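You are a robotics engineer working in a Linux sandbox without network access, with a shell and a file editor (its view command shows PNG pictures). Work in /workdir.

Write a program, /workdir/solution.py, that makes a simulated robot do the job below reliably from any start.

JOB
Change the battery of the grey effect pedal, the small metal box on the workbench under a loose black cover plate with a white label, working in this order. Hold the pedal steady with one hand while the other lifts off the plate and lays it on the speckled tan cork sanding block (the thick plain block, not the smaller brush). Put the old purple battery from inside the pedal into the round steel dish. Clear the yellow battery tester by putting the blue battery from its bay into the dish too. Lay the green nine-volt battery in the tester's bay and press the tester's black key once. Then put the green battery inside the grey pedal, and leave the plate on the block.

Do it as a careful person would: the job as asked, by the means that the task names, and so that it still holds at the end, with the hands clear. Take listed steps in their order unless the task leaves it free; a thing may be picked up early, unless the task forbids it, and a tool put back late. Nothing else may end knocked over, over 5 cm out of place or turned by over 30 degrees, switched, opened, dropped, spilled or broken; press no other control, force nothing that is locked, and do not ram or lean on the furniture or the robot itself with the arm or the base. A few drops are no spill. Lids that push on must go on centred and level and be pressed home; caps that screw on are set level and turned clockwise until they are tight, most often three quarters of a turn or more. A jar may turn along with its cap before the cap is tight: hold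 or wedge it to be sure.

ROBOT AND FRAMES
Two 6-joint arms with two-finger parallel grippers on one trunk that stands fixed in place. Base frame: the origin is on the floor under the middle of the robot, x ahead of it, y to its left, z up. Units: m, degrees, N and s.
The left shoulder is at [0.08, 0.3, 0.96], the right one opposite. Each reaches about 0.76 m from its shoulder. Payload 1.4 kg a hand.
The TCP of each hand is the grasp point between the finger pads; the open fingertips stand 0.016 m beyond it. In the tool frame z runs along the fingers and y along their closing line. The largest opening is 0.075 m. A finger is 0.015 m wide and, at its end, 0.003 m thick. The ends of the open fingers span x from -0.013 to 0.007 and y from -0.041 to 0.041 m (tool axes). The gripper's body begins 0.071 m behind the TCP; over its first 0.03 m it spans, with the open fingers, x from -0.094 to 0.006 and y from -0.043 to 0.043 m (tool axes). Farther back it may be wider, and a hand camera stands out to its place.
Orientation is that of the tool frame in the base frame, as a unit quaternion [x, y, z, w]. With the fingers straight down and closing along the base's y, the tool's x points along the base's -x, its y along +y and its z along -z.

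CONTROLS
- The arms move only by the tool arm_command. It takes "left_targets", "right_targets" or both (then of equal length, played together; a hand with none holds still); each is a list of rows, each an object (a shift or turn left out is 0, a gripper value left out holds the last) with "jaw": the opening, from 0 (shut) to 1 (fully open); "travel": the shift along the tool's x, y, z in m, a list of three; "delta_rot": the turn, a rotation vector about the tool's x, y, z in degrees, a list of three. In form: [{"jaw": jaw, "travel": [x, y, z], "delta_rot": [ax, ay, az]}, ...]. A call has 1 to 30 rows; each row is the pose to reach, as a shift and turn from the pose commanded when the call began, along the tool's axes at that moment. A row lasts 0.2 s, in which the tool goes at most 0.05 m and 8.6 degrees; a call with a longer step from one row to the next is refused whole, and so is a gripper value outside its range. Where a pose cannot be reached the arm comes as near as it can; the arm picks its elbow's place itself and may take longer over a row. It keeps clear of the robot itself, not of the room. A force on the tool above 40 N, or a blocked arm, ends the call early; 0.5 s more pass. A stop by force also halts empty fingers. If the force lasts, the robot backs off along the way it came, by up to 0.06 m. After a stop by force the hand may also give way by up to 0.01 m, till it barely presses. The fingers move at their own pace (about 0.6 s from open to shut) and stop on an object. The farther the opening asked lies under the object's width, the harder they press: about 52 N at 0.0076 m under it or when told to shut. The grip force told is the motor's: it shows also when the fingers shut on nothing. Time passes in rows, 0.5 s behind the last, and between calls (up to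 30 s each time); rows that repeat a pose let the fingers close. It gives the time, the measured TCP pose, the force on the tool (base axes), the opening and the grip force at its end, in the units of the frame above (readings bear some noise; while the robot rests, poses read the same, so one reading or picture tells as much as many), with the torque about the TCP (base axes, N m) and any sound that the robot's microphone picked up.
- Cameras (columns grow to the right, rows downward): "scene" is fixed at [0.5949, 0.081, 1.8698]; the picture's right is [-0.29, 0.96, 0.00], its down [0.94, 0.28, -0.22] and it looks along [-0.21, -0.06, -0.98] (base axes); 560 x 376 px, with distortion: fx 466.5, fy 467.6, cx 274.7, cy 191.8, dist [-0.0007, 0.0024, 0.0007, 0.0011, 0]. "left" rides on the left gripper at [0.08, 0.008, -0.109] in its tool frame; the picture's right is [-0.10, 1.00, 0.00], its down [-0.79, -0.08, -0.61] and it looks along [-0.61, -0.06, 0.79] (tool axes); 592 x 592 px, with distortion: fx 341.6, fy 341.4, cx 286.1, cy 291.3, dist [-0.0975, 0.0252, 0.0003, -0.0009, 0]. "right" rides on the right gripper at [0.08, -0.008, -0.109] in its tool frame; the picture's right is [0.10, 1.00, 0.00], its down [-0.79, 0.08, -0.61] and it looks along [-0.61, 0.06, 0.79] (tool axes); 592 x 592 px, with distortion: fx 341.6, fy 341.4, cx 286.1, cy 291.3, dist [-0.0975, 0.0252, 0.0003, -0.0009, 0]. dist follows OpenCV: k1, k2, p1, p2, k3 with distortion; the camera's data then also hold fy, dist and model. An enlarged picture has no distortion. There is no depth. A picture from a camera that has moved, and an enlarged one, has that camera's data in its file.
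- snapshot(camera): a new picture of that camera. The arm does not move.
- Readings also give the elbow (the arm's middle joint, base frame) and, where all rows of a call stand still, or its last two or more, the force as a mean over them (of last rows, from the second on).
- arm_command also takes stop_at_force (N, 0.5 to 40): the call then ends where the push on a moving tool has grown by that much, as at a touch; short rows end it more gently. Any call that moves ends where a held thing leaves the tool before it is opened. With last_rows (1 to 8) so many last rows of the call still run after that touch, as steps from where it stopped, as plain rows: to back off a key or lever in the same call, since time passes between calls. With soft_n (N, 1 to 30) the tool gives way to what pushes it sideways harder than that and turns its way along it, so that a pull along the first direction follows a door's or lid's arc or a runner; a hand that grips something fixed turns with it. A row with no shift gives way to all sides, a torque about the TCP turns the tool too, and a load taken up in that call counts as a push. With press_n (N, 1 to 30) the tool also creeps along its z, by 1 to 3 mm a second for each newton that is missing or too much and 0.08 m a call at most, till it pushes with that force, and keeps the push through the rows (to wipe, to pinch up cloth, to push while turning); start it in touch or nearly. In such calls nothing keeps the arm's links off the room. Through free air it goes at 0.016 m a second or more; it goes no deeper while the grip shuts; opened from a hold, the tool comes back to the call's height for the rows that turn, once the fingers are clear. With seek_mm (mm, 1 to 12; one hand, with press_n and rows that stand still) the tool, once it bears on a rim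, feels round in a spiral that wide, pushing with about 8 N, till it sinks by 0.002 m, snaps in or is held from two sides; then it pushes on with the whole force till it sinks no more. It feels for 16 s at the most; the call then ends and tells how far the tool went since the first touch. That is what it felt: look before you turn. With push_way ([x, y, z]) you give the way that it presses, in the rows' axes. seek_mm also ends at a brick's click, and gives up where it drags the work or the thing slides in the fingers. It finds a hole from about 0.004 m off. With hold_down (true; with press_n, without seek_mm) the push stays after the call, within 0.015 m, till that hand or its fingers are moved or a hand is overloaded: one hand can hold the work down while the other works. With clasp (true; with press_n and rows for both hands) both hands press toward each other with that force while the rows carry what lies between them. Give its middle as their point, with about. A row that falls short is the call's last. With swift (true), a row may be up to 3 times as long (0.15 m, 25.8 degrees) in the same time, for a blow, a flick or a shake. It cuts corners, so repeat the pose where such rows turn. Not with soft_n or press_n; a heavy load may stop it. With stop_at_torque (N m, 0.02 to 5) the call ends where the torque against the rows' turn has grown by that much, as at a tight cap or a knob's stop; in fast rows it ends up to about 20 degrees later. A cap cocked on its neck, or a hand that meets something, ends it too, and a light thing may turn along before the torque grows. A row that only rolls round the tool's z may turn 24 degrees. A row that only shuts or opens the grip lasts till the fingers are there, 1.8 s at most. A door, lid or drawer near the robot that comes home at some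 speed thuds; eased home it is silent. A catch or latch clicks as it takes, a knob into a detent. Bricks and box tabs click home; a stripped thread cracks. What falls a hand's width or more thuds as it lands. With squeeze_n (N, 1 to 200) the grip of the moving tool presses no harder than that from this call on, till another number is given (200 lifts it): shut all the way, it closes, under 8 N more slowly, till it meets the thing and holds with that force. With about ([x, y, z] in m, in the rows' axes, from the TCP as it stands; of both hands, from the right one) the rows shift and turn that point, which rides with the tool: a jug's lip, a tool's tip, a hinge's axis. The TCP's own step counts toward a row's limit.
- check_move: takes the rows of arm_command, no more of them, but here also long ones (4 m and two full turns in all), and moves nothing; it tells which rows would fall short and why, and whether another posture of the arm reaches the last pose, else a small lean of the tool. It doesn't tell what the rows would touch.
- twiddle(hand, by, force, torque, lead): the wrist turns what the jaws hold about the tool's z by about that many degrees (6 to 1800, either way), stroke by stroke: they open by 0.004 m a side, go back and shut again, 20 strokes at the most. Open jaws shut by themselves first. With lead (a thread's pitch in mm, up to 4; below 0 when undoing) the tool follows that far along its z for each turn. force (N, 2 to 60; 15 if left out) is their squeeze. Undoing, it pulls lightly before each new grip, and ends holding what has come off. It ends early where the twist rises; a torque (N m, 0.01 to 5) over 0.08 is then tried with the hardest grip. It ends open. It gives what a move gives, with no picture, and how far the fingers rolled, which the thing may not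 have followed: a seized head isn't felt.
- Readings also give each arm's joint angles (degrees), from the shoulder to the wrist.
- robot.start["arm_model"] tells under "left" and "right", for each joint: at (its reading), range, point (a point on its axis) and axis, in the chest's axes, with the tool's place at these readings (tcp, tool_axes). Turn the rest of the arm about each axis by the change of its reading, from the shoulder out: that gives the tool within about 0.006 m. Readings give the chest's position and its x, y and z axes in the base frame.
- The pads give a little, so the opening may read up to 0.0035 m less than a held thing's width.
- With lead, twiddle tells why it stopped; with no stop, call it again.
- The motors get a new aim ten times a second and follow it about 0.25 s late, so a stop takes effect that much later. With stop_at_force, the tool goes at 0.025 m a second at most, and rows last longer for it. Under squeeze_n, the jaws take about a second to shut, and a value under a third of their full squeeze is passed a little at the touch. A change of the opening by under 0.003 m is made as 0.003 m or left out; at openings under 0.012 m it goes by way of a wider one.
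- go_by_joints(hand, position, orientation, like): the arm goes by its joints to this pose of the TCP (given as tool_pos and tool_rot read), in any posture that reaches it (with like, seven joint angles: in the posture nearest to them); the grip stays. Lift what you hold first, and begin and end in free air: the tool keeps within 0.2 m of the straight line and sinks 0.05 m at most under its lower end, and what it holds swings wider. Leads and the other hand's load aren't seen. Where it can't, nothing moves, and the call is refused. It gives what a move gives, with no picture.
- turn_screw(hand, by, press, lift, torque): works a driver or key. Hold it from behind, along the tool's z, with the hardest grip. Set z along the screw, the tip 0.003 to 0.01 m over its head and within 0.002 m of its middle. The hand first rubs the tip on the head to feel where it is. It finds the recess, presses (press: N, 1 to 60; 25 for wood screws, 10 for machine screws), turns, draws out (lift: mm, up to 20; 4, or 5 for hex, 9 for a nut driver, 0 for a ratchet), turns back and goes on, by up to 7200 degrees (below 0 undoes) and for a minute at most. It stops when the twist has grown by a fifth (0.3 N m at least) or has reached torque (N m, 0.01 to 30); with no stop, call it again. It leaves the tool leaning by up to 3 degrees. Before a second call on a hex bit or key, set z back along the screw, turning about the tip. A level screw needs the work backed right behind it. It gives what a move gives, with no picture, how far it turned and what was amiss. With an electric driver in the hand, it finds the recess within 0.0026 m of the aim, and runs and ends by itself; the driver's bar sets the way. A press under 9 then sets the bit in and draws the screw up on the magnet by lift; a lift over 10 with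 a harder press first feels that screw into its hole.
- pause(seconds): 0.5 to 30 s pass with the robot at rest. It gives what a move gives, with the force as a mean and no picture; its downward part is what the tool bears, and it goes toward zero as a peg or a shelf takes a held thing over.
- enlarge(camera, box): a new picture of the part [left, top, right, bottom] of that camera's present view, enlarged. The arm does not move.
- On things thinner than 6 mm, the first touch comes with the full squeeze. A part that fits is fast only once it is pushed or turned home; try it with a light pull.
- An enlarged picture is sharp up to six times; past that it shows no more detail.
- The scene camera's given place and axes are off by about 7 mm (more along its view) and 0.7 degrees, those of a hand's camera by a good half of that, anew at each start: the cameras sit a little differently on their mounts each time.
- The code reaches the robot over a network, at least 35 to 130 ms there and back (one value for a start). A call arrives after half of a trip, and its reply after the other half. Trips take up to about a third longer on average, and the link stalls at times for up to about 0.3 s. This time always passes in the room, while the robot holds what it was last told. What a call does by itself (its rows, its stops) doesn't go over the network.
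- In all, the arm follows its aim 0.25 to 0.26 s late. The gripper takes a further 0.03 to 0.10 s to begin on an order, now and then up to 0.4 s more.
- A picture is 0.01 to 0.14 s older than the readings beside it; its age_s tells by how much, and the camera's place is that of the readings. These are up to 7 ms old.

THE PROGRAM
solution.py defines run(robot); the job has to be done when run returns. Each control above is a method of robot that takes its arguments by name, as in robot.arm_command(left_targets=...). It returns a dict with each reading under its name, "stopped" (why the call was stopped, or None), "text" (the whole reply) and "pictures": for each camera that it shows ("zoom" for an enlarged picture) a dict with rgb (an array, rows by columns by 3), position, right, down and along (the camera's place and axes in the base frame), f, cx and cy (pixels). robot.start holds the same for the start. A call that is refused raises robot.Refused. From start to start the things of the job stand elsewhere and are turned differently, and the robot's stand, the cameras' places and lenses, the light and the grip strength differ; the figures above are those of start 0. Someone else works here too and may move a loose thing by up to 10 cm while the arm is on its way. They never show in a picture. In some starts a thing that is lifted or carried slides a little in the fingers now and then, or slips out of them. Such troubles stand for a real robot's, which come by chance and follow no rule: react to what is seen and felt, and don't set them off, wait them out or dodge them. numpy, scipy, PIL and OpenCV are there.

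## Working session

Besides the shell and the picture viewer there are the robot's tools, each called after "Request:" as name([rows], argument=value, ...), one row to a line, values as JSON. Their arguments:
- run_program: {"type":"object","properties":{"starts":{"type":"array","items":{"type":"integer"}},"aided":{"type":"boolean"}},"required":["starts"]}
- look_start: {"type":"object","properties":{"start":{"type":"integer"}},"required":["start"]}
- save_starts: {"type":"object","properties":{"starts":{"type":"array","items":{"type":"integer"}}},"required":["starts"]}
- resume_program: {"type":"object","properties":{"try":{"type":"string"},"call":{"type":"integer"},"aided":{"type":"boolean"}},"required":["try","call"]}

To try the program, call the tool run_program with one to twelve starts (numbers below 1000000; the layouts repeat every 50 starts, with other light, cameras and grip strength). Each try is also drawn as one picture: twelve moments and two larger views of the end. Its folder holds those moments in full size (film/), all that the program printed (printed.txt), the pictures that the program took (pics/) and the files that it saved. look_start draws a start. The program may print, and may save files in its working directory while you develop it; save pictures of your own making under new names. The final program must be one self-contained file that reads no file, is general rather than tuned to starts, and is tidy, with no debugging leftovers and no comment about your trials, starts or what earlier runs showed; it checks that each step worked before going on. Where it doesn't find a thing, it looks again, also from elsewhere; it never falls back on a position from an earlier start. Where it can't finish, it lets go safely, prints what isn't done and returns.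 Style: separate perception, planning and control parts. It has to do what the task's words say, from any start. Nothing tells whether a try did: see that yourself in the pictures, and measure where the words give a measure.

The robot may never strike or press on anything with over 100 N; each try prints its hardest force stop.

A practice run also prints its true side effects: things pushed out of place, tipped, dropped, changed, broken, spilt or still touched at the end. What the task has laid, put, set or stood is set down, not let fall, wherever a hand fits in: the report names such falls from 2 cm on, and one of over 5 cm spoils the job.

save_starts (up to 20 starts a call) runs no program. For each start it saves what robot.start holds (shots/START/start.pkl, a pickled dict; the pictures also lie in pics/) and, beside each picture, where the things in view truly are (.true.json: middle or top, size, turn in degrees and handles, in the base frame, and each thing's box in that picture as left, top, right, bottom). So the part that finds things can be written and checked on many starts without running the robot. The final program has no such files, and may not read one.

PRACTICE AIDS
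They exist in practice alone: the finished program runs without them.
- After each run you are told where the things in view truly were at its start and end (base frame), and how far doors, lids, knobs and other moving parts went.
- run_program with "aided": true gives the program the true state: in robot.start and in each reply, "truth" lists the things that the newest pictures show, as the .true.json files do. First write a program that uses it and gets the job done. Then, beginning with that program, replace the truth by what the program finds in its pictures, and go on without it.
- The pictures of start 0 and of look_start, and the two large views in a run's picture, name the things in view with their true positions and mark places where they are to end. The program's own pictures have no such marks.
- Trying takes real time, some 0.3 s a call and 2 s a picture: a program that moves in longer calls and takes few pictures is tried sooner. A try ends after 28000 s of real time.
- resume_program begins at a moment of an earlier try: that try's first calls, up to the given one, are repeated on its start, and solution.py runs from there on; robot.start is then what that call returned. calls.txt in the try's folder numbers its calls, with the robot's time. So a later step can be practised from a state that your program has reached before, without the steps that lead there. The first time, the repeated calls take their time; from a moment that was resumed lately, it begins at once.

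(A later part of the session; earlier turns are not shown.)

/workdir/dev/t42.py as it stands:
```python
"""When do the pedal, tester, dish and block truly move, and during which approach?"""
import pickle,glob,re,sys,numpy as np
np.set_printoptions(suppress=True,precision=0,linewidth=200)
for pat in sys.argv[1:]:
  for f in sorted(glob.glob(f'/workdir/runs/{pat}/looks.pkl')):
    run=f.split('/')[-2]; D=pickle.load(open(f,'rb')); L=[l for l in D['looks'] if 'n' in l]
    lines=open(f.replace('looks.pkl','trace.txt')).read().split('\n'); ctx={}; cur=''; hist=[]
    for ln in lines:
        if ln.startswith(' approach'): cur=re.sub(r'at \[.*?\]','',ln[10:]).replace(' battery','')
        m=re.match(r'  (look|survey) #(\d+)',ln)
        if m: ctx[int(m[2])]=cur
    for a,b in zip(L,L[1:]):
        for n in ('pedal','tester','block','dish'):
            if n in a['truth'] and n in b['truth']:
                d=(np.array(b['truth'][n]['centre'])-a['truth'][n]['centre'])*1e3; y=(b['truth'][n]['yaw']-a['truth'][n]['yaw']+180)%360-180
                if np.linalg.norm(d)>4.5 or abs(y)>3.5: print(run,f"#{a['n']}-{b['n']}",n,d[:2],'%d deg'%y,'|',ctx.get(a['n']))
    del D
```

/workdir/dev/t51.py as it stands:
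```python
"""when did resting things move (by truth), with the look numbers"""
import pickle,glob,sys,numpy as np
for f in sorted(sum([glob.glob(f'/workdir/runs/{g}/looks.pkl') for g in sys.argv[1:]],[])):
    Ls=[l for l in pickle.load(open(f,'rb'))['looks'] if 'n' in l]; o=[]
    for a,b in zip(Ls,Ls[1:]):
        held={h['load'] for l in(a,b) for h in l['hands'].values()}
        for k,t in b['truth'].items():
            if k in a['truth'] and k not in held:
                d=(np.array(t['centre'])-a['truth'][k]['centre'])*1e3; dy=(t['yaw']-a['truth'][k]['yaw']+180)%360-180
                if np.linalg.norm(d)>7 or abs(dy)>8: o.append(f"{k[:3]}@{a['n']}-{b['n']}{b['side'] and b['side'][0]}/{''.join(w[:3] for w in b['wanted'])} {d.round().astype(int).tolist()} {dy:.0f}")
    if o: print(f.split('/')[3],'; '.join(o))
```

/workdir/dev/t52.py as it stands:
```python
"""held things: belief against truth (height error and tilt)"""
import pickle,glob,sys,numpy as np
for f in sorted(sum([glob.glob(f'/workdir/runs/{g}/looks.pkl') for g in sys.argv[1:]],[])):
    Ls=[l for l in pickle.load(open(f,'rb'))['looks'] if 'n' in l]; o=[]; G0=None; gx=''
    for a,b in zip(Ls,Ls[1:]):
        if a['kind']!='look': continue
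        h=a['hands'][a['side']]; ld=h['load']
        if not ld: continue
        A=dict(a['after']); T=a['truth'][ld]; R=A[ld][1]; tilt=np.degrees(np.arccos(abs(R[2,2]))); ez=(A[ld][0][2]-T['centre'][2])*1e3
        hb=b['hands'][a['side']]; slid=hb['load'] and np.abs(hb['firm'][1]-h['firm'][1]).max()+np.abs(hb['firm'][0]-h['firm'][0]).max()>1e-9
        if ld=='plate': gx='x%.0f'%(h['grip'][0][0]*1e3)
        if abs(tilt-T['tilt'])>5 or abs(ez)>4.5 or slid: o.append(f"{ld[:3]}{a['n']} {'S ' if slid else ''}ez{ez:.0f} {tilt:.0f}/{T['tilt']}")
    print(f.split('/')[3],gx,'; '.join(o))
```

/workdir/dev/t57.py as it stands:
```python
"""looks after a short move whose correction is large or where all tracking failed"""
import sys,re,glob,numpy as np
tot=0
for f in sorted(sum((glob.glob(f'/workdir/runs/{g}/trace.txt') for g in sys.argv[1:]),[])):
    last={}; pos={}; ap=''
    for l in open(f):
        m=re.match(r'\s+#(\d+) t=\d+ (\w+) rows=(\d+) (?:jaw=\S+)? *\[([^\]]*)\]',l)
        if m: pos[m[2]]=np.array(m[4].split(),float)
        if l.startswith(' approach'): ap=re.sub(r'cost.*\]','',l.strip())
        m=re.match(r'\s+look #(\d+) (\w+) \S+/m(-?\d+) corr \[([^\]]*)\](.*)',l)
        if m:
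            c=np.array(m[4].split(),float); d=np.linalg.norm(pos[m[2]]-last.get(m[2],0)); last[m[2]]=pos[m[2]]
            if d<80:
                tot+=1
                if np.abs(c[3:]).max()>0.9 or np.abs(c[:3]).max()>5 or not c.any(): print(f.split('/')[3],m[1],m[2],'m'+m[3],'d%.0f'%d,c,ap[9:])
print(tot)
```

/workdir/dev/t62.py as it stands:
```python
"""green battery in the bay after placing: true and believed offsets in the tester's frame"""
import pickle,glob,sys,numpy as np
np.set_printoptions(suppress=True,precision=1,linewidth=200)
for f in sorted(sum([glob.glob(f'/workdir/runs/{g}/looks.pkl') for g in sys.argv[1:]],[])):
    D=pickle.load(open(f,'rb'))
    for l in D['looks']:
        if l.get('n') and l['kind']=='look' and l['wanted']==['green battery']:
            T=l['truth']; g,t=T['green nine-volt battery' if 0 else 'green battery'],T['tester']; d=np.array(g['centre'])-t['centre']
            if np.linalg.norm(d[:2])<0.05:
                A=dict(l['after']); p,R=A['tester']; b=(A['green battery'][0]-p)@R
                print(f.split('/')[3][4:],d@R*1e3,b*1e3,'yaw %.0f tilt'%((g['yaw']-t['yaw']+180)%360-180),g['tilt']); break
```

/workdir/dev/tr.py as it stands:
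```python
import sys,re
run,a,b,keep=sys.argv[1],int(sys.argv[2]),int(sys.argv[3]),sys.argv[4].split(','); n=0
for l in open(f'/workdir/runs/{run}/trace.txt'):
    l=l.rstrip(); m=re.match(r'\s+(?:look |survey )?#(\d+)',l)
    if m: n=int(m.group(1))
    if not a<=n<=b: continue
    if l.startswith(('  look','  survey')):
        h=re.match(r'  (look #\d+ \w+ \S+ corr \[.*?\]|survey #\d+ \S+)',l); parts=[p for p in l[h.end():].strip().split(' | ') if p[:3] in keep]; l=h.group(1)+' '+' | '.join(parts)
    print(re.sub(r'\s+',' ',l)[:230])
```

Request:
run_program(starts=[39,52,54,55,62,65,66,67,68,69,70,71], aided=true)

```text
start 39: the program ran to its end; ended at 436 s after 202 calls; force stops 0; side effects: none; picture: runs/030_start39/film.png
truly, at the start (base frame, m): grey effect pedal middle [0.52, -0.07, 0.904], turned 0.0 degrees; pedal base plate middle [0.495, -0.064, 0.929], turned 0.0 degrees; sanding block middle [0.44, 0.051, 0.895], turned 75.0 degrees; old nine-volt battery middle [0.548, -0.071, 0.904], turned -90.0 degrees; steel parts dish middle [0.6, 0.1, 0.901], turned -90.0 degrees; blue nine-volt battery middle [0.552, -0.225, 0.902], turned -90.0 degrees; green nine-volt battery middle [0.475, -0.144, 0.888], turned 179.0 degrees; tester bay top [0.552, -0.223, 0.894], turned -90.0 degrees; battery test key middle [0.552, -0.285, 0.909], slid to -0.0 (shut 0.0, open 0.002); battery tester middle [0.57, -0.25, 0.893], turned -90.0 degrees; grey pedal jack middle [0.496, -0.109, 0.902], turned to 0.0 degrees (shut 0.0, open 8.0); volume pot middle [0.725, 0.27, 0.903], turned -90.0 degrees; pot holding block middle [0.725, 0.255, 0.895], turned -90.0 degrees; red hookup wire middle [0.725, 0.238, 0.908], turned -90.0 degrees
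truly, at the end (base frame, m): grey effect pedal middle [0.52, -0.068, 0.904], turned 0.0 degrees; pedal base plate middle [0.442, 0.047, 0.911], turned -103.0 degrees; sanding block middle [0.44, 0.051, 0.895], turned 75.0 degrees; old nine-volt battery middle [0.593, 0.091, 0.902], turned -151.0 degrees; steel parts dish middle [0.6, 0.1, 0.901], turned -90.0 degrees; blue nine-volt battery middle [0.585, 0.118, 0.902], turned -150.0 degrees; green nine-volt battery middle [0.552, -0.067, 0.904], turned -89.0 degrees; tester bay top [0.557, -0.225, 0.894], turned -91.0 degrees; battery test key middle [0.556, -0.286, 0.909], slid to -0.0 (shut 0.0, open 0.002); battery tester middle [0.574, -0.251, 0.893], turned -91.0 degrees; grey pedal jack middle [0.497, -0.107, 0.902], turned to 0.0 degrees (shut 0.0, open 8.0)
truly, parts that move: battery test key slides from 0 (shut) to 2 (open) mm: -0 at the start, -0 to 2 on the way, -0 at the end; grey pedal jack turns from 0 (shut) to 8 (open) degrees: 0 at the start, 0 to 0 on the way, 0 at the end
The battery is changed.
real time 756

start 52: the program ran to its end; ended at 368 s after 180 calls; force stops 0; side effects: none; picture: runs/030_start52/film.png
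truly, at the start (base frame, m): grey effect pedal middle [0.47, -0.02, 0.904], turned 0.0 degrees; pedal base plate middle [0.445, -0.014, 0.929], turned 0.0 degrees; sanding block middle [0.416, 0.176, 0.895], turned 104.0 degrees; old nine-volt battery middle [0.498, -0.021, 0.904], turned -90.0 degrees; steel parts dish middle [0.55, 0.15, 0.901], turned -90.0 degrees; blue nine-volt battery middle [0.502, -0.175, 0.902], turned -90.0 degrees; green nine-volt battery middle [0.415, -0.108, 0.888], turned -141.0 degrees; tester bay top [0.502, -0.173, 0.894], turned -90.0 degrees; battery test key middle [0.502, -0.235, 0.909], slid to -0.0 (shut 0.0, open 0.002); battery tester middle [0.52, -0.2, 0.893], turned -90.0 degrees; grey pedal jack middle [0.446, -0.059, 0.902], turned to 0.0 degrees (shut 0.0, open 8.0); pot holding block middle [0.675, 0.305, 0.895], turned -90.0 degrees; volume pot middle [0.675, 0.32, 0.903], turned -90.0 degrees; red hookup wire middle [0.675, 0.288, 0.908], turned -90.0 degrees; desoldering wick middle [0.691, 0.164, 0.884], turned -20.0 degrees; scorched soldering board middle [0.715, 0.315, 0.883], turned -90.0 degrees
truly, at the end (base frame, m): grey effect pedal middle [0.47, -0.02, 0.904], turned 0.0 degrees; pedal base plate middle [0.417, 0.177, 0.911], turned -76.0 degrees; sanding block middle [0.416, 0.175, 0.895], turned 104.0 degrees; old nine-volt battery middle [0.535, 0.169, 0.902], turned 30.0 degrees; steel parts dish middle [0.55, 0.15, 0.901], turned -90.0 degrees; blue nine-volt battery middle [0.57, 0.134, 0.902], turned -60.0 degrees; green nine-volt battery middle [0.5, -0.021, 0.904], turned -90.0 degrees; tester bay top [0.502, -0.174, 0.894], turned -90.0 degrees; battery test key middle [0.501, -0.236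, 0.909], slid to -0.0 (shut 0.0, open 0.002); battery tester middle [0.519, -0.2, 0.893], turned -90.0 degrees; grey pedal jack middle [0.445, -0.058, 0.902], turned to 0.0 degrees (shut 0.0, open 8.0); volume pot middle [0.675, 0.32, 0.903], turned -90.0 degrees
truly, parts that move: battery test key slides from 0 (shut) to 2 (open) mm: -0 at the start, -0 to 2 on the way, -0 at the end; grey pedal jack turns from 0 (shut) to 8 (open) degrees: 0 at the start, 0 to 0 on the way, 0 at the end; top bench drawer slides from 0 (shut) to 360 (open) mm: 0 at the start, 0 to 0 on the way, 0 at the end
The battery is changed.
real time 660

start 54: the program ran to its end; ended at 396 s after 213 calls; force stops 0; side effects: none; picture: runs/030_start54/film.png
truly, at the start (base frame, m): grey effect pedal middle [0.52, -0.07, 0.904], turned 0.0 degrees; pedal base plate middle [0.495, -0.064, 0.929], turned 0.0 degrees; sanding block middle [0.44, 0.068, 0.895], turned -122.0 degrees; old nine-volt battery middle [0.548, -0.071, 0.904], turned -90.0 degrees; steel parts dish middle [0.591, 0.1, 0.901], turned -83.0 degrees; blue nine-volt battery middle [0.552, -0.225, 0.902], turned -90.0 degrees; green nine-volt battery middle [0.485, -0.183, 0.888], turned 0.0 degrees; tester bay top [0.552, -0.223, 0.894], turned -90.0 degrees; battery test key middle [0.552, -0.285, 0.909], slid to -0.0 (shut 0.0, open 0.002); grey pedal jack middle [0.496, -0.109, 0.902], turned to 0.0 degrees (shut 0.0, open 8.0); battery tester middle [0.57, -0.25, 0.893], turned -90.0 degrees
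truly, at the end (base frame, m): grey effect pedal middle [0.521, -0.072, 0.904], turned -1.0 degrees; pedal base plate middle [0.446, 0.067, 0.911], turned -32.0 degrees; sanding block middle [0.44, 0.068, 0.895], turned -122.0 degrees; old nine-volt battery middle [0.577, 0.085, 0.902], turned -150.0 degrees; steel parts dish middle [0.591, 0.1, 0.901], turned -83.0 degrees; blue nine-volt battery middle [0.576, 0.12, 0.902], turned -150.0 degrees; green nine-volt battery middle [0.549, -0.072, 0.904], turned -90.0 degrees; tester bay top [0.557, -0.227, 0.894], turned -91.0 degrees; battery test key middle [0.555, -0.289, 0.909], slid to -0.0 (shut 0.0, open 0.002); battery tester middle [0.574, -0.254, 0.893], turned -91.0 degrees; grey pedal jack middle [0.497, -0.11, 0.902], turned to 0.0 degrees (shut 0.0, open 8.0)
truly, parts that move: battery test key slides from 0 (shut) to 2 (open) mm: -0 at the start, -0 to 2 on the way, -0 at the end; grey pedal jack turns from 0 (shut) to 8 (open) degrees: 0 at the start, 0 to 0 on the way, 0 at the end
Trying again: the purple battery slipped out of the right hand.
The battery is changed.
real time 707

start 55: the program ran to its end; ended at 350 s after 184 calls; force stops 0; side effects: none; picture: runs/030_start55/film.png
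truly, at the start (base frame, m): grey effect pedal middle [0.47, -0.07, 0.904], turned 0.0 degrees; pedal base plate middle [0.445, -0.064, 0.929], turned 0.0 degrees; sanding block middle [0.399, 0.032, 0.895], turned 161.0 degrees; old nine-volt battery middle [0.498, -0.071, 0.904], turned -90.0 degrees; steel parts dish middle [0.55, 0.1, 0.901], turned -90.0 degrees; blue nine-volt battery middle [0.502, -0.225, 0.902], turned -90.0 degrees; green nine-volt battery middle [0.403, -0.219, 0.888], turned 6.0 degrees; tester bay top [0.502, -0.223, 0.894], turned -90.0 degrees; battery test key middle [0.502, -0.285, 0.909], slid to -0.0 (shut 0.0, open 0.002); battery tester middle [0.52, -0.25, 0.893], turned -90.0 degrees; grey pedal jack middle [0.446, -0.109, 0.902], turned to 0.0 degrees (shut 0.0, open 8.0); volume pot middle [0.675, 0.27, 0.903], turned -90.0 degrees; pot holding block middle [0.675, 0.255, 0.895], turned -90.0 degrees; red hookup wire middle [0.675, 0.238, 0.908], turned -90.0 degrees; scorched soldering board middle [0.715, 0.265, 0.883], turned -90.0 degrees; desoldering wick middle [0.691, 0.114, 0.884], turned -20.0 degrees
truly, at the end (base frame, m): grey effect pedal middle [0.47, -0.07, 0.904], turned 0.0 degrees; pedal base plate middle [0.404, 0.03, 0.911], turned -19.0 degrees; sanding block middle [0.399, 0.032, 0.895], turned 161.0 degrees; old nine-volt battery middle [0.533, 0.083, 0.902], turned -150.0 degrees; steel parts dish middle [0.55, 0.1, 0.901], turned -90.0 degrees; blue nine-volt battery middle [0.534, 0.119, 0.902], turned -150.0 degrees; green nine-volt battery middle [0.498, -0.069, 0.904], turned -86.0 degrees; tester bay top [0.507, -0.222, 0.894], turned -89.0 degrees; battery test key middle [0.507,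 -0.284, 0.909], slid to -0.0 (shut 0.0, open 0.002); battery tester middle [0.524, -0.249, 0.893], turned -89.0 degrees; grey pedal jack middle [0.446, -0.108, 0.902], turned to 0.0 degrees (shut 0.0, open 8.0); volume pot middle [0.675, 0.27, 0.903], turned -90.0 degrees; pot holding block middle [0.675, 0.255, 0.895], turned -90.0 degrees; case latch wing middle [0.605, 0.606, 0.912], turned to 0.0 degrees (shut 0.0, open 180.0); red hookup wire middle [0.675, 0.238, 0.908], turned -90.0 degrees
truly, parts that move: battery test key slides from 0 (shut) to 2 (open) mm: -0 at the start, -0 to 2 on the way, -0 at the end; grey pedal jack turns from 0 (shut) to 8 (open) degrees: 0 at the start, 0 to 0 on the way, 0 at the end; case latch wing turns from 0 (shut) to 180 (open) degrees: 0 at the start, 0 to 0 on the way, 0 at the end
The battery is changed.
real time 620

start 62: the program ran to its end; ended at 417 s after 217 calls; force stops 0; side effects: none; picture: runs/030_start62/film.png
truly, at the start (base frame, m): grey effect pedal middle [0.47, 0.03, 0.904], turned 0.0 degrees; pedal base plate middle [0.445, 0.036, 0.929], turned 0.0 degrees; sanding block middle [0.397, 0.188, 0.895], turned 53.0 degrees; old nine-volt battery middle [0.498, 0.029, 0.904], turned -90.0 degrees; steel parts dish middle [0.55, 0.2, 0.901], turned -90.0 degrees; blue nine-volt battery middle [0.502, -0.125, 0.902], turned -90.0 degrees; green nine-volt battery middle [0.454, -0.076, 0.888], turned 90.0 degrees; tester bay top [0.502, -0.123, 0.894], turned -90.0 degrees; battery test key middle [0.502, -0.185, 0.909], slid to -0.0 (shut 0.0, open 0.002); battery tester middle [0.52, -0.15, 0.893], turned -90.0 degrees; pot holding block middle [0.675, 0.355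, 0.895], turned -90.0 degrees; red hookup wire middle [0.675, 0.338, 0.908], turned -90.0 degrees; volume pot middle [0.675, 0.37, 0.903], turned -90.0 degrees; top bench drawer middle [0.535, -0.57, 0.76], slid to 0.0 (shut 0.0, open 0.36); desoldering wick middle [0.691, 0.214, 0.884], turned -20.0 degrees; red plectrum middle [0.664, 0.145, 0.881], turned -60.0 degrees
truly, at the end (base frame, m): grey effect pedal middle [0.472, 0.03, 0.904], turned 0.0 degrees; pedal base plate middle [0.4, 0.187, 0.911], turned 54.0 degrees; old nine-volt battery middle [0.554, 0.225, 0.902], turned -1.0 degrees; steel parts dish middle [0.55, 0.2, 0.901], turned -90.0 degrees; blue nine-volt battery middle [0.552, 0.174, 0.902], turned -1.0 degrees; green nine-volt battery middle [0.503, 0.031, 0.904], turned -89.0 degrees; tester bay top [0.504, -0.124, 0.894], turned -90.0 degrees; battery test key middle [0.504, -0.186, 0.909], slid to -0.0 (shut 0.0, open 0.002); battery tester middle [0.522, -0.151, 0.893], turned -90.0 degrees; grey pedal jack middle [0.448, -0.009, 0.902], turned to 0.0 degrees (shut 0.0, open 8.0); volume pot middle [0.675, 0.37, 0.903], turned -90.0 degrees; red hookup wire middle [0.675, 0.338, 0.908], turned -90.0 degrees; pot holding block middle [0.675, 0.355, 0.895], turned -90.0 degrees; spare guitar neck middle [0.678, -0.409, 0.89], turned -90.0 degrees
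truly, parts that move: battery test key slides from 0 (shut) to 2 (open) mm: -0 at the start, -0 to 2 on the way, -0 at the end; top bench drawer slides from 0 (shut) to 360 (open) mm: 0 at the start, 0 to 0 on the way, 0 at the end; grey pedal jack turns from 0 (shut) to 8 (open) degrees: 0 at the start, 0 to 0 on the way, 0 at the end
The battery is changed.
real time 686

start 65: the program ran to its end; ended at 398 s after 212 calls; force stops 0; side effects: none; picture: runs/030_start65/film.png
truly, at the start (base frame, m): grey effect pedal middle [0.47, -0.02, 0.904], turned 0.0 degrees; pedal base plate middle [0.445, -0.014, 0.929], turned 0.0 degrees; sanding block middle [0.388, 0.197, 0.895], turned -22.0 degrees; old nine-volt battery middle [0.498, -0.021, 0.904], turned -90.0 degrees; steel parts dish middle [0.55, 0.15, 0.901], turned -90.0 degrees; blue nine-volt battery middle [0.502, -0.175, 0.902], turned -90.0 degrees; green nine-volt battery middle [0.363, -0.116, 0.888], turned -16.0 degrees; tester bay top [0.502, -0.173, 0.894], turned -90.0 degrees; battery test key middle [0.502, -0.235, 0.909], slid to -0.0 (shut 0.0, open 0.002); battery tester middle [0.52, -0.2, 0.893], turned -90.0 degrees; desoldering wick middle [0.691, 0.164, 0.884], turned -20.0 degrees; scorched soldering board middle [0.715, 0.315, 0.883], turned -90.0 degrees; top bench drawer middle [0.535, -0.62, 0.76], slid to 0.0 (shut 0.0, open 0.36); red plectrum middle [0.664, 0.095, 0.881], turned -60.0 degrees; spare guitar neck middle [0.678, -0.459, 0.89], turned -90.0 degrees; blue plectrum middle [0.66, 0.059, 0.881], turned 10.0 degrees
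truly, at the end (base frame, m): grey effect pedal middle [0.47, -0.02, 0.904], turned -1.0 degrees; pedal base plate middle [0.392, 0.197, 0.911], turned -22.0 degrees; old nine-volt battery middle [0.535, 0.169, 0.902], turned 29.0 degrees; steel parts dish middle [0.55, 0.15, 0.901], turned -90.0 degrees; blue nine-volt battery middle [0.57, 0.133, 0.902], turned -60.0 degrees; green nine-volt battery middle [0.503, -0.019, 0.904], turned -91.0 degrees; tester bay top [0.502, -0.169, 0.894], turned -91.0 degrees; battery test key middle [0.5, -0.231, 0.909], slid to -0.0 (shut 0.0, open 0.002); battery tester middle [0.519, -0.196, 0.893], turned -91.0 degrees; grey pedal jack middle [0.446, -0.058, 0.902], turned to 0.0 degrees (shut 0.0, open 8.0); volume pot middle [0.675, 0.32, 0.903], turned -90.0 degrees; pot holding block middle [0.675, 0.305, 0.895], turned -90.0 degrees
truly, parts that move: battery test key slides from 0 (shut) to 2 (open) mm: -0 at the start, -0 to 2 on the way, -0 at the end; top bench drawer slides from 0 (shut) to 360 (open) mm: 0 at the start, 0 to 0 on the way, 0 at the end; grey pedal jack turns from 0 (shut) to 8 (open) degrees: 0 at the start, 0 to 0 on the way, 0 at the end
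Trying again: the green battery is not where it was.
The battery is changed.
real time 693

start 66: the program ran to its end; ended at 357 s after 192 calls; force stops 0; side effects: none; picture: runs/030_start66/film.png
truly, at the start (base frame, m): grey effect pedal middle [0.47, -0.02, 0.904], turned 0.0 degrees; pedal base plate middle [0.445, -0.014, 0.929], turned 0.0 degrees; sanding block middle [0.394, 0.18, 0.895], turned -169.0 degrees; old nine-volt battery middle [0.498, -0.021, 0.904], turned -90.0 degrees; steel parts dish middle [0.55, 0.15, 0.901], turned -90.0 degrees; blue nine-volt battery middle [0.502, -0.175, 0.902], turned -90.0 degrees; green nine-volt battery middle [0.443, -0.164, 0.888], turned -87.0 degrees; tester bay top [0.502, -0.173, 0.894], turned -90.0 degrees; battery test key middle [0.502, -0.235, 0.909], slid to -0.0 (shut 0.0, open 0.002); battery tester middle [0.52, -0.2, 0.893], turned -90.0 degrees; pot holding block middle [0.675, 0.305, 0.895], turned -90.0 degrees; volume pot middle [0.675, 0.32, 0.903], turned -90.0 degrees; red hookup wire middle [0.675, 0.288, 0.908], turned -90.0 degrees; desoldering wick middle [0.691, 0.164, 0.884], turned -20.0 degrees; scorched soldering board middle [0.715, 0.315, 0.883], turned -90.0 degrees; top bench drawer middle [0.535, -0.62, 0.76], slid to 0.0 (shut 0.0, open 0.36)
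truly, at the end (base frame, m): grey effect pedal middle [0.47, -0.02, 0.904], turned 0.0 degrees; pedal base plate middle [0.401, 0.178, 0.911], turned 11.0 degrees; old nine-volt battery middle [0.573, 0.167, 0.902], turned -60.0 degrees; steel parts dish middle [0.55, 0.15, 0.901], turned -90.0 degrees; blue nine-volt battery middle [0.533, 0.133, 0.902], turned -58.0 degrees; green nine-volt battery middle [0.498, -0.022, 0.904], turned -91.0 degrees; tester bay top [0.501, -0.173, 0.894], turned -90.0 degrees; battery test key middle [0.501, -0.235, 0.909], slid to -0.0 (shut 0.0, open 0.002); battery tester middle [0.519, -0.2, 0.893], turned -90.0 degrees; grey pedal jack middle [0.445, -0.059, 0.902], turned to 0.0 degrees (shut 0.0, open 8.0); volume pot middle [0.675, 0.32, 0.903], turned -90.0 degrees; pot holding block middle [0.675, 0.305, 0.895], turned -90.0 degrees; red hookup wire middle [0.675, 0.288, 0.908], turned -90.0 degrees
truly, parts that move: battery test key slides from 0 (shut) to 2 (open) mm: -0 at the start, -0 to 2 on the way, -0 at the end; top bench drawer slides from 0 (shut) to 360 (open) mm: 0 at the start, 0 to 0 on the way, 0 at the end; grey pedal jack turns from 0 (shut) to 8 (open) degrees: 0 at the start, 0 to 0 on the way, 0 at the end
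The battery is changed.
real time 632

start 67: the program ran to its end; ended at 437 s after 229 calls; force stops 0; side effects: none; picture: runs/030_start67/film.png
truly, at the start (base frame, m): grey effect pedal middle [0.47, 0.03, 0.904], turned 0.0 degrees; pedal base plate middle [0.445, 0.036, 0.929], turned 0.0 degrees; sanding block middle [0.389, 0.186, 0.895], turned -160.0 degrees; old nine-volt battery middle [0.498, 0.029, 0.904], turned -90.0 degrees; steel parts dish middle [0.55, 0.2, 0.901], turned -90.0 degrees; blue nine-volt battery middle [0.502, -0.125, 0.902], turned -90.0 degrees; green nine-volt battery middle [0.474, -0.036, 0.888], turned -174.0 degrees; tester bay top [0.502, -0.123, 0.894], turned -90.0 degrees; battery test key middle [0.502, -0.185, 0.909], slid to -0.0 (shut 0.0, open 0.002); battery tester middle [0.52, -0.15, 0.893], turned -90.0 degrees; top bench drawer middle [0.535, -0.57, 0.76], slid to 0.0 (shut 0.0, open 0.36); pot holding block middle [0.675, 0.355, 0.895], turned -90.0 degrees; red hookup wire middle [0.675, 0.338, 0.908], turned -90.0 degrees; volume pot middle [0.675, 0.37, 0.903], turned -90.0 degrees; desoldering wick middle [0.691, 0.214, 0.884], turned -20.0 degrees; spare guitar neck middle [0.678, -0.409, 0.89], turned -90.0 degrees
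truly, at the end (base frame, m): grey effect pedal middle [0.47, 0.029, 0.904], turned 0.0 degrees; pedal base plate middle [0.389, 0.186, 0.911], turned 20.0 degrees; sanding block middle [0.389, 0.186, 0.895], turned -160.0 degrees; old nine-volt battery middle [0.553, 0.227, 0.902], turned -1.0 degrees; steel parts dish middle [0.55, 0.2, 0.901], turned -90.0 degrees; blue nine-volt battery middle [0.555, 0.174, 0.902], turned 0.0 degrees; green nine-volt battery middle [0.499, 0.028, 0.904], turned -90.0 degrees; tester bay top [0.503, -0.124, 0.894], turned -90.0 degrees; battery test key middle [0.502, -0.186, 0.909], slid to -0.0 (shut 0.0, open 0.002); battery tester middle [0.52, -0.151, 0.893], turned -90.0 degrees; grey pedal jack middle [0.446, -0.01, 0.902], turned to 0.0 degrees (shut 0.0, open 8.0); volume pot middle [0.675, 0.37, 0.903], turned -90.0 degrees; red hookup wire middle [0.675, 0.338, 0.908], turned -90.0 degrees; pot holding block middle [0.675, 0.355, 0.895], turned -90.0 degrees
truly, parts that move: battery test key slides from 0 (shut) to 2 (open) mm: -0 at the start, -0 to 2 on the way, -0 at the end; top bench drawer slides from 0 (shut) to 360 (open) mm: 0 at the start, 0 to 0 on the way, 0 at the end; grey pedal jack turns from 0 (shut) to 8 (open) degrees: 0 at the start, 0 to 0 on the way, 0 at the end
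Trying again: the blue battery is not where it was.
The battery is changed.
real time 725

start 68: the program ran to its end; ended at 388 s after 205 calls; force stops 0; side effects: none; picture: runs/030_start68/film.png
truly, at the start (base frame, m): grey effect pedal middle [0.47, -0.02, 0.904], turned 0.0 degrees; pedal base plate middle [0.445, -0.014, 0.929], turned 0.0 degrees; sanding block middle [0.384, 0.15, 0.895], turned -26.0 degrees; old nine-volt battery middle [0.498, -0.021, 0.904], turned -90.0 degrees; steel parts dish middle [0.55, 0.15, 0.901], turned -90.0 degrees; blue nine-volt battery middle [0.502, -0.175, 0.902], turned -90.0 degrees; green nine-volt battery middle [0.376, -0.177, 0.888], turned -40.0 degrees; tester bay top [0.502, -0.173, 0.894], turned -90.0 degrees; battery test key middle [0.502, -0.235, 0.909], slid to -0.0 (shut 0.0, open 0.002); battery tester middle [0.52, -0.2, 0.893], turned -90.0 degrees; grey pedal jack middle [0.446, -0.059, 0.902], turned to 0.0 degrees (shut 0.0, open 8.0); pot holding block middle [0.675, 0.305, 0.895], turned -90.0 degrees; desoldering wick middle [0.691, 0.164, 0.884], turned -20.0 degrees; top bench drawer middle [0.535, -0.62, 0.76], slid to 0.0 (shut 0.0, open 0.36); scorched soldering board middle [0.715, 0.315, 0.883], turned -90.0 degrees; spare guitar neck middle [0.678, -0.459, 0.89], turned -90.0 degrees
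truly, at the end (base frame, m): grey effect pedal middle [0.47, -0.02, 0.904], turned 0.0 degrees; pedal base plate middle [0.389, 0.149, 0.911], turned -26.0 degrees; old nine-volt battery middle [0.533, 0.133, 0.902], turned -150.0 degrees; steel parts dish middle [0.55, 0.15, 0.901], turned -90.0 degrees; blue nine-volt battery middle [0.573, 0.167, 0.902], turned -61.0 degrees; green nine-volt battery middle [0.501, -0.018, 0.904], turned -91.0 degrees; tester bay top [0.5, -0.174, 0.894], turned -89.0 degrees; battery test key middle [0.501, -0.236, 0.909], slid to -0.0 (shut 0.0, open 0.002); battery tester middle [0.518, -0.201, 0.893], turned -89.0 degrees; grey pedal jack middle [0.446, -0.058, 0.902], turned to 0.0 degrees (shut 0.0, open 8.0); volume pot middle [0.675, 0.32, 0.903], turned -90.0 degrees
truly, parts that move: battery test key slides from 0 (shut) to 2 (open) mm: -0 at the start, -0 to 2 on the way, -0 at the end; grey pedal jack turns from 0 (shut) to 8 (open) degrees: 0 at the start, 0 to 0 on the way, 0 at the end; top bench drawer slides from 0 (shut) to 360 (open) mm: 0 at the start, 0 to 0 on the way, 0 at the end
The battery is changed.
real time 671

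start 69: the program ran to its end; ended at 359 s after 193 calls; force stops 0; side effects: none; picture: runs/030_start69/film.png
truly, at the start (base frame, m): grey effect pedal middle [0.42, -0.02, 0.904], turned 0.0 degrees; pedal base plate middle [0.395, -0.014, 0.929], turned 0.0 degrees; sanding block middle [0.391, 0.091, 0.895], turned -44.0 degrees; old nine-volt battery middle [0.448, -0.021, 0.904], turned -90.0 degrees; steel parts dish middle [0.489, 0.268, 0.901], turned -85.0 degrees; blue nine-volt battery middle [0.452, -0.175, 0.902], turned -90.0 degrees; green nine-volt battery middle [0.385, -0.114, 0.888], turned 148.0 degrees; tester bay top [0.452, -0.173, 0.894], turned -90.0 degrees; battery test key middle [0.452, -0.235, 0.909], slid to -0.0 (shut 0.0, open 0.002); volume pot middle [0.625, 0.32, 0.903], turned -90.0 degrees; red hookup wire middle [0.625, 0.288, 0.908], turned -90.0 degrees; pot holding block middle [0.625, 0.305, 0.895], turned -90.0 degrees; desoldering wick middle [0.641, 0.164, 0.884], turned -20.0 degrees; battery tester middle [0.47, -0.2, 0.893], turned -90.0 degrees; scorched soldering board middle [0.665, 0.315, 0.883], turned -90.0 degrees; red plectrum middle [0.614, 0.095, 0.881], turned -60.0 degrees
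truly, at the end (base frame, m): grey effect pedal middle [0.419, -0.021, 0.904], turned 0.0 degrees; pedal base plate middle [0.392, 0.091, 0.911], turned -44.0 degrees; old nine-volt battery middle [0.472, 0.288, 0.902], turned 59.0 degrees; steel parts dish middle [0.489, 0.268, 0.901], turned -85.0 degrees; blue nine-volt battery middle [0.51, 0.251, 0.902], turned 29.0 degrees; green nine-volt battery middle [0.452, -0.019, 0.904], turned -89.0 degrees; tester bay top [0.455, -0.173, 0.894], turned -90.0 degrees; battery test key middle [0.455, -0.234, 0.909], slid to -0.0 (shut 0.0, open 0.002); battery tester middle [0.473, -0.199, 0.893], turned -90.0 degrees; grey pedal jack middle [0.396, -0.059, 0.902], turned to 0.0 degrees (shut 0.0, open 8.0); volume pot middle [0.625, 0.32, 0.903], turned -90.0 degrees; pot holding block middle [0.625, 0.305, 0.895], turned -90.0 degrees; red hookup wire middle [0.625, 0.288, 0.908], turned -90.0 degrees; spare guitar neck middle [0.628, -0.459, 0.89], turned -90.0 degrees; scorched soldering board middle [0.665, 0.315, 0.883], turned -90.0 degrees; case latch wing middle [0.555, 0.656, 0.912], turned to 0.0 degrees (shut 0.0, open 180.0)
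truly, parts that move: battery test key slides from 0 (shut) to 2 (open) mm: -0 at the start, -0 to 2 on the way, -0 at the end; top bench drawer slides from 0 (shut) to 360 (open) mm: 0 at the start, 0 to 0 on the way, 0 at the end; grey pedal jack turns from 0 (shut) to 8 (open) degrees: 0 at the start, 0 to 0 on the way, 0 at the end; case latch wing turns from 0 (shut) to 180 (open) degrees: 0 at the start, 0 to 0 on the way, 0 at the end
The battery is changed.
real time 573

start 70: the program ran to its end; ended at 362 s after 188 calls; force stops 0; side effects: none; picture: runs/030_start70/film.png
truly, at the start (base frame, m): grey effect pedal middle [0.42, -0.02, 0.904], turned 0.0 degrees; pedal base plate middle [0.395, -0.014, 0.929], turned 0.0 degrees; sanding block middle [0.342, 0.228, 0.895], turned 37.0 degrees; old nine-volt battery middle [0.448, -0.021, 0.904], turned -90.0 degrees; steel parts dish middle [0.5, 0.15, 0.901], turned -90.0 degrees; blue nine-volt battery middle [0.452, -0.175, 0.902], turned -90.0 degrees; green nine-volt battery middle [0.314, -0.131, 0.888], turned 164.0 degrees; tester bay top [0.452, -0.173, 0.894], turned -90.0 degrees; battery test key middle [0.452, -0.235, 0.909], slid to -0.0 (shut 0.0, open 0.002); volume pot middle [0.625, 0.32, 0.903], turned -90.0 degrees; red hookup wire middle [0.625, 0.288, 0.908], turned -90.0 degrees; pot holding block middle [0.625, 0.305, 0.895], turned -90.0 degrees; battery tester middle [0.47, -0.2, 0.893], turned -90.0 degrees; desoldering wick middle [0.641, 0.164, 0.884], turned -20.0 degrees; scorched soldering board middle [0.665, 0.315, 0.883], turned -90.0 degrees; grey pedal jack middle [0.396, -0.059, 0.902], turned to 0.0 degrees (shut 0.0, open 8.0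)
truly, at the end (base frame, m): grey effect pedal middle [0.42, -0.02, 0.904], turned 0.0 degrees; pedal base plate middle [0.345, 0.227, 0.911], turned 37.0 degrees; sanding block middle [0.342, 0.228, 0.895], turned 37.0 degrees; old nine-volt battery middle [0.522, 0.13, 0.902], turned 28.0 degrees; steel parts dish middle [0.5, 0.15, 0.901], turned -90.0 degrees; blue nine-volt battery middle [0.48, 0.155, 0.902], turned -121.0 degrees; green nine-volt battery middle [0.452, -0.019, 0.904], turned -90.0 degrees; tester bay top [0.453, -0.173, 0.894], turned -90.0 degrees; battery test key middle [0.452, -0.235, 0.909], slid to -0.0 (shut 0.0, open 0.002); battery tester middle [0.47, -0.2, 0.893], turned -90.0 degrees; grey pedal jack middle [0.397, -0.059, 0.902], turned to -0.0 degrees (shut 0.0, open 8.0); volume pot middle [0.625, 0.32, 0.903], turned -90.0 degrees; pot holding block middle [0.625, 0.305, 0.895], turned -90.0 degrees; red hookup wire middle [0.625, 0.288, 0.908], turned -90.0 degrees; scorched soldering board middle [0.665, 0.315, 0.883], turned -90.0 degrees; spare guitar neck middle [0.628, -0.459, 0.89], turned -90.0 degrees
truly, parts that move: battery test key slides from 0 (shut) to 2 (open) mm: -0 at the start, -0 to 2 on the way, -0 at the end; grey pedal jack turns from 0 (shut) to 8 (open) degrees: 0 at the start, 0 to 0 on the way, -0 at the end; top bench drawer slides from 0 (shut) to 360 (open) mm: 0 at the start, 0 to 0 on the way, 0 at the end
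The battery is changed.
real time 673

start 71: the program ran to its end; ended at 352 s after 184 calls; force stops 0; side effects: none; picture: runs/030_start71/film.png
truly, at the start (base frame, m): grey effect pedal middle [0.42, -0.02, 0.904], turned 0.0 degrees; pedal base plate middle [0.395, -0.014, 0.929], turned 0.0 degrees; sanding block middle [0.345, 0.19, 0.895], turned -64.0 degrees; old nine-volt battery middle [0.448, -0.021, 0.904], turned -90.0 degrees; steel parts dish middle [0.5, 0.15, 0.901], turned -90.0 degrees; blue nine-volt battery middle [0.452, -0.175, 0.902], turned -90.0 degrees; green nine-volt battery middle [0.385, -0.168, 0.888], turned -52.0 degrees; tester bay top [0.452, -0.173, 0.894], turned -90.0 degrees; battery test key middle [0.452, -0.235, 0.909], slid to -0.0 (shut 0.0, open 0.002); volume pot middle [0.625, 0.32, 0.903], turned -90.0 degrees; red hookup wire middle [0.625, 0.288, 0.908], turned -90.0 degrees; pot holding block middle [0.625, 0.305, 0.895], turned -90.0 degrees; battery tester middle [0.47, -0.2, 0.893], turned -90.0 degrees; desoldering wick middle [0.641, 0.164, 0.884], turned -20.0 degrees; scorched soldering board middle [0.665, 0.315, 0.883], turned -90.0 degrees; grey pedal jack middle [0.396, -0.059, 0.902], turned to 0.0 degrees (shut 0.0, open 8.0)
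truly, at the end (base frame, m): grey effect pedal middle [0.42, -0.019, 0.904], turned 0.0 degrees; pedal base plate middle [0.347, 0.191, 0.911], turned -64.0 degrees; old nine-volt battery middle [0.501, 0.124, 0.902], turned 1.0 degrees; steel parts dish middle [0.5, 0.15, 0.901], turned -90.0 degrees; blue nine-volt battery middle [0.485, 0.174, 0.902], turned -150.0 degrees; green nine-volt battery middle [0.451, -0.017, 0.904], turned 90.0 degrees; tester bay top [0.453, -0.172, 0.894], turned -91.0 degrees; battery test key middle [0.451, -0.234, 0.909], slid to -0.0 (shut 0.0, open 0.002); battery tester middle [0.469, -0.199, 0.893], turned -91.0 degrees; grey pedal jack middle [0.396, -0.058, 0.902], turned to 0.0 degrees (shut 0.0, open 8.0); volume pot middle [0.625, 0.32, 0.903], turned -90.0 degrees; pot holding block middle [0.625, 0.305, 0.895], turned -90.0 degrees; red hookup wire middle [0.625, 0.288, 0.908], turned -90.0 degrees; spare guitar neck middle [0.628, -0.459, 0.89], turned -90.0 degrees; scorched soldering board middle [0.665, 0.315, 0.883], turned -90.0 degrees; desoldering wick middle [0.641, 0.164, 0.884], turned -20.0 degrees
truly, parts that move: battery test key slides from 0 (shut) to 2 (open) mm: -0 at the start, -0 to 2 on the way, -0 at the end; grey pedal jack turns from 0 (shut) to 8 (open) degrees: 0 at the start, 0 to 0 on the way, 0 at the end; top bench drawer slides from 0 (shut) to 360 (open) mm: 0 at the start, 0 to 0 on the way, 0 at the end
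Trying again: the green battery slipped out of the right hand.
The battery is changed.
real time 622
```

```bash
cd /workdir; rm -rf dev/src_030; cp -r src dev/src_030; python dev/t42.py '030*' | cut -c1-160; python dev/t62.py '029*' '030*' | awk '{printf "%s  ||  ", $0; if(NR%2==0) print ""}'; echo; QUIET=1 python dev/t52.py '0[23][90]*' 2>&1 | tail -25 | cut -c1-160; python dev/t57.py '029*' '030*'; python dev/t51.py '030*' | cut -c1-160
```

```text
start39 [-25.4 -38.7  93. ] [-38.2  25.2  26. ] yaw -84 tilt 4  ||  start51 [-24.9 -20.1   9. ] [-25.8 -18.9   9.5] yaw -2 tilt 0  ||  
start53 [-25.5 -19.7   9. ] [-25.6 -18.4   9.5] yaw 0 tilt 0  ||  start57 [-30.  -14.9   9. ] [-28.9 -13.9   9.5] yaw 1 tilt 0  ||  
start58 [-26.7 -16.6   9. ] [-27.6 -15.7   9.5] yaw 0 tilt 0  ||  start59 [-27.6 -14.3   9. ] [-27.3 -13.6   9.5] yaw 3 tilt 0  ||  
start60 [-27.9 -21.2   9. ] [-27.9 -19.9   9.5] yaw 0 tilt 0  ||  start61 [-26.8 -16.4   9. ] [-27.1 -15.5   9.5] yaw -1 tilt 0  ||  
start63 [-26.2 -17.8   9. ] [-25.9 -18.2   9.5] yaw -2 tilt 0  ||  start64 [-29.9 -18.1   9. ] [-29.  -17.2   9.5] yaw -3 tilt 0  ||  
start39 [-26.9 -20.1   9. ] [-26.3 -20.    9.5] yaw -1 tilt 0  ||  start52 [-26.9 -17.1   9. ] [-26.1 -15.9   9.4] yaw 2 tilt 0  ||  
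start54 [-25.1 -16.8   9. ] [-24.5 -16.4   9.5] yaw -2 tilt 0  ||  start55 [-28.2 -20.8   9. ] [-28.2 -19.8   9.5] yaw 0 tilt 0  ||  
start62 [-28.8 -16.3   9. ] [-27.8 -15.8   9.5] yaw -1 tilt 0  ||  start65 [-23.7 -18.4   9. ] [-23.3 -17.4   9.6] yaw -2 tilt 0  ||  
start66 [-27.9 -17.2   9. ] [-27.9 -16.8   9.5] yaw 2 tilt 0  ||  start67 [-24.9 -16.1   9. ] [-24.1 -15.7   9.5] yaw -2 tilt 0  ||  
start68 [-27.9 -21.1   9. ] [-28.  -19.6   9.5] yaw 0 tilt 0  ||  start69 [-29.2 -14.7   9. ] [-28.9 -15.7   9.5] yaw 3 tilt 0  ||  
start70 [-26.3 -13.5   9. ] [-25.5 -14.5   9.5] yaw 0 tilt 0  ||  start71 [-26.8 -17.3   9. ] [-27.  -16.3   9.5] yaw 0 tilt 0  ||  

020_start28 x-55 
020_start29 x-56 blu116 ez2 19/9
020_start30 x-58 
029_start39 x-57 
029_start51 x-55 
029_start53 x-59 
029_start57 x-54 
029_start58 x-57 
029_start59 x-54 blu128 ez1 1/179
029_start60 x-55 
029_start61 x-58 
029_start63 x-55 
029_start64 x-57 
030_start39 x-58 gre184 S ez-0 16/1
030_start52 x-57 
030_start54 x-59 
030_start55 x-56 
030_start62 x-56 
030_start65 x-53 
030_start66 x-54 
030_start67 x-56 gre177 ez-0 7/1; gre181 ez-0 7/12
030_start68 x-55 
030_start69 x-55 
030_start70 x-54 
030_start71 x-56 gre173 ez0 1/179; gre175 ez-1 1/179; gre177 ez-0 0/180
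029_start58 40 left m40 d9 [-0. -0.  0.  0. -0. -0.] left plate  yaw -1 pitch 35 roll 0 open 75
029_start60 173 right m16 d46 [-0.9  1.   1.1 -1.  -0.5  0.1] right green battery  yaw 90 pitch 30 roll -0 open 46
030_start65 190 right m19 d53 [-2.1  1.5  1.3 -0.8 -1.   0. ] right green battery  yaw 88 pitch 30 roll 0 open 35
030_start70 170 right m21 d5 [-0.  0.  0.  0. -0.  0.] right green battery  yaw 90 pitch 30 roll 0 open 35
993
030_start54 pur@68-74r/pur [2, -1, 0] -21
030_start65 gre@123-126r/gre [10, -65, 0] 20
030_start67 blu@130-132l/blu [3, -77, 0] 0
```

```bash
cd /workdir; for f in runs/0{28,29,30}*/trace.txt; do echo -n "$(echo $f | cut -d/ -f2 | sed 's/_start/_/'):$(grep -o 'heard=[a-z ,;]*' $f | sed 's/heard=//' | tr '\n' '+') "; done; echo; python dev/tr.py 030_start65 118 128 gre,tes,ped | cut -c1-200;  python dev/tr.py 030_start39 180 188 gre,tes,ped | cut -c1-200
```

```text
028_12:click+ 028_31:click+ 028_35:click+ 028_39:click+ 028_4:click+ 028_50:click+ 028_51:click+ 028_53:click+ 028_56:click+ 029_39: 029_51:click+ 029_53:click+ 029_57:click+ 029_58:click+ 029_59:click+ 029_60:click+ 029_61:click+ 029_63:click+ 029_64:click+ 030_39:click+ 030_52:click+ 030_54:click+ 030_55:click+ 030_62:click+ 030_65:click+ 030_66:click+ 030_67:click+ 030_68:click+ 030_69:click+ 030_70:click+ 030_71:click+ 
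 #118 t=242 right rows=4 [ 254.5 -347.9 1065. ] w=51.7 g=0 F= [2.2 0.1 2.1]
 #119 t=246 left rows=20 [ 545.5 135.5 1012.3] w=30.1 g=0 F= [-6.3 3. -3. ]
look #120 left 7.3s/m16 corr [-0.2 2.2 -0.4 -0.1 -0.1 -0.1] ped 0.95/31 e[12.3 9.2 0. ]0
MOVE green battery
INSPECT green battery
 #121 t=258 left rows=20 [ 259. 329.6 1059.2] w=30.1 g=0 F= [ 2. -0.8 1.8]
 #122 t=262 right rows=18 [ 373.6 -100.8 1001. ] w=51.7 g=0 F= [-4.5 -3.9 -2.6]
look #123 right 1.4s/m11 corr [ 0.4 0.8 1. 0.5 -0.1 0.1] ped 0.97/173 e[12.8 8.8 0. ]0 | tes 0.85/177 e[12.6 9.5 -0. ]1 | gre 0.95/39 e[11.3 9. 0.5]180
 plan 3.2s ('right green battery cost 1.18 at [ 376.1 -111.7 906.3] yaw 74 pitch 20 roll -0 open 62', '->', 'tester', '')
 #124 t=268 right rows=1 jaw=62.0 [ 373.8 -100.7 1001.2] w=61.6 g=0 F= [-1.9 -2.2 -1.2]
 approach right green battery cost 1.18 at [ 376.1 -111.7 906.3] yaw 74 pitch 20 roll -0 open 62
 #125 t=271 right rows=12 [ 364.6 -111. 970.8] w=61.6 g=0 F= [2.6 2.4 0.9]
look #126 right 3.1s/m39 corr [-0.7 0.8 -1.4 -0.2 0. 0.2] ped 0.93/208 e[13.2 9.3 0. ]1 | tes 0.98/29 e[12.6 8.6 -0. ]1 | gre 0.99/31 e[14. 9.3 0.5]-0
PRINT Trying again: the green battery is not where it was.
 #127 t=279 right rows=20 [ 254. -350.6 1064.9] w=61.6 g=0 F= [ 0.1 1.3 -2.8]
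survey #128 2.2s ped 0.90/230 e[13.2 9.3 0. ]1 | tes 0.75/236 e[12.6 8.6 -0. ]1 | gre 0.99/40 e[14. 9.3 0.5]-0
MOVE green battery
INSPECT green battery
look #180 right 0.8s/m46 corr [ 0.2 0.1 1. -0. -0.1 -0. ] ped 0.85/96 e[-5.8 18.5 -0. ]0 | tes 0.82/211 e[-5.7 17.8 0. ]0 | gre 0.91/34 e[-4.9 16.7 0.4]-0
 steer miss [-0.8 1.1 1.4 0.2] angle 0.2
 #181 t=384 right rows=4 [ 549.6 -221.1 932.3] w=68.3 g=0 F= [1.6 0.4 4.1]
 lowered; off by [ 0.8 -0.9 0.1] (np.float64(0.0029822045327840205), np.float64(0.0015059318224053264)) {}
 #182 t=386 right rows=1 jaw=0.0 [ 551.8 -221.6 932.7] w=43.6 g=57 F= [-0.2 0.6 2.9]
 #183 t=387 right rows=3 [ 548. -222.3 946.8] w=43.6 g=57 F= [-2.5 -0.4 -2.6]
look #184 right 0.8s/m44 corr [-1.2 0.8 -0.7 0. 0. 0. ] ped 0.84/96 e[-5.7 18.1 -0. ]-0 | tes 0.83/143 e[-6.8 16.3 0. ]1 | gre* 0.81/36 e[-6.4 15.7 -0.2]-0
 grip [ 8.5 -1.5 21.4] SLID yaw -1 pitch 29 roll -1 load tilt [ 0.7 -15.7]
 approach right pedal cost 2.93 at [537.2 -50.4 928.4] yaw -0 pitch 37 roll 0 open 52
 #185 t=391 right rows=12 [539. -56.8 987.9] w=43.6 g=57 F= [-7.5 -5.5 -3.4]
look #186 right 1.2s/m41 corr [ 0.5 -0. -0.5 -0.1 -0.7 -0.4] ped 0.91/168 e[-6.6 16.6 -0. ]0 | tes 0.84/138 e[-6.5 17.9 0. ]1 | gre* 0.99/36 e[-5.7 17.1 -1.4]-0
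 grip [ 8.7 -1.5 21. ] yaw -0 pitch 39 roll 1 load tilt [-0.5 -6. ]
 #187 t=394 right rows=2 [539.3 -58.8 976.1] w=43.6 g=57 F= [-3.9 -2. -1.5]
look #188 right 1.3s/m41 corr [-0.5 1.5 0.2 0.1 -0. 0.2] ped 0.91/168 e[-6.4 15.9 -0. ]0 | tes 0.85/130 e[-6.6 17.5 0. ]1 | gre* 0.98/36 e[-5.7 16.5 -1.7]-1
 grip [ 8.6 -1.5 21.2] yaw 1 pitch 37 roll 0 load tilt [-0.4 -7.7]
 steer miss [-1.5 0.4 1.1 -0.3] angle 0.3
```

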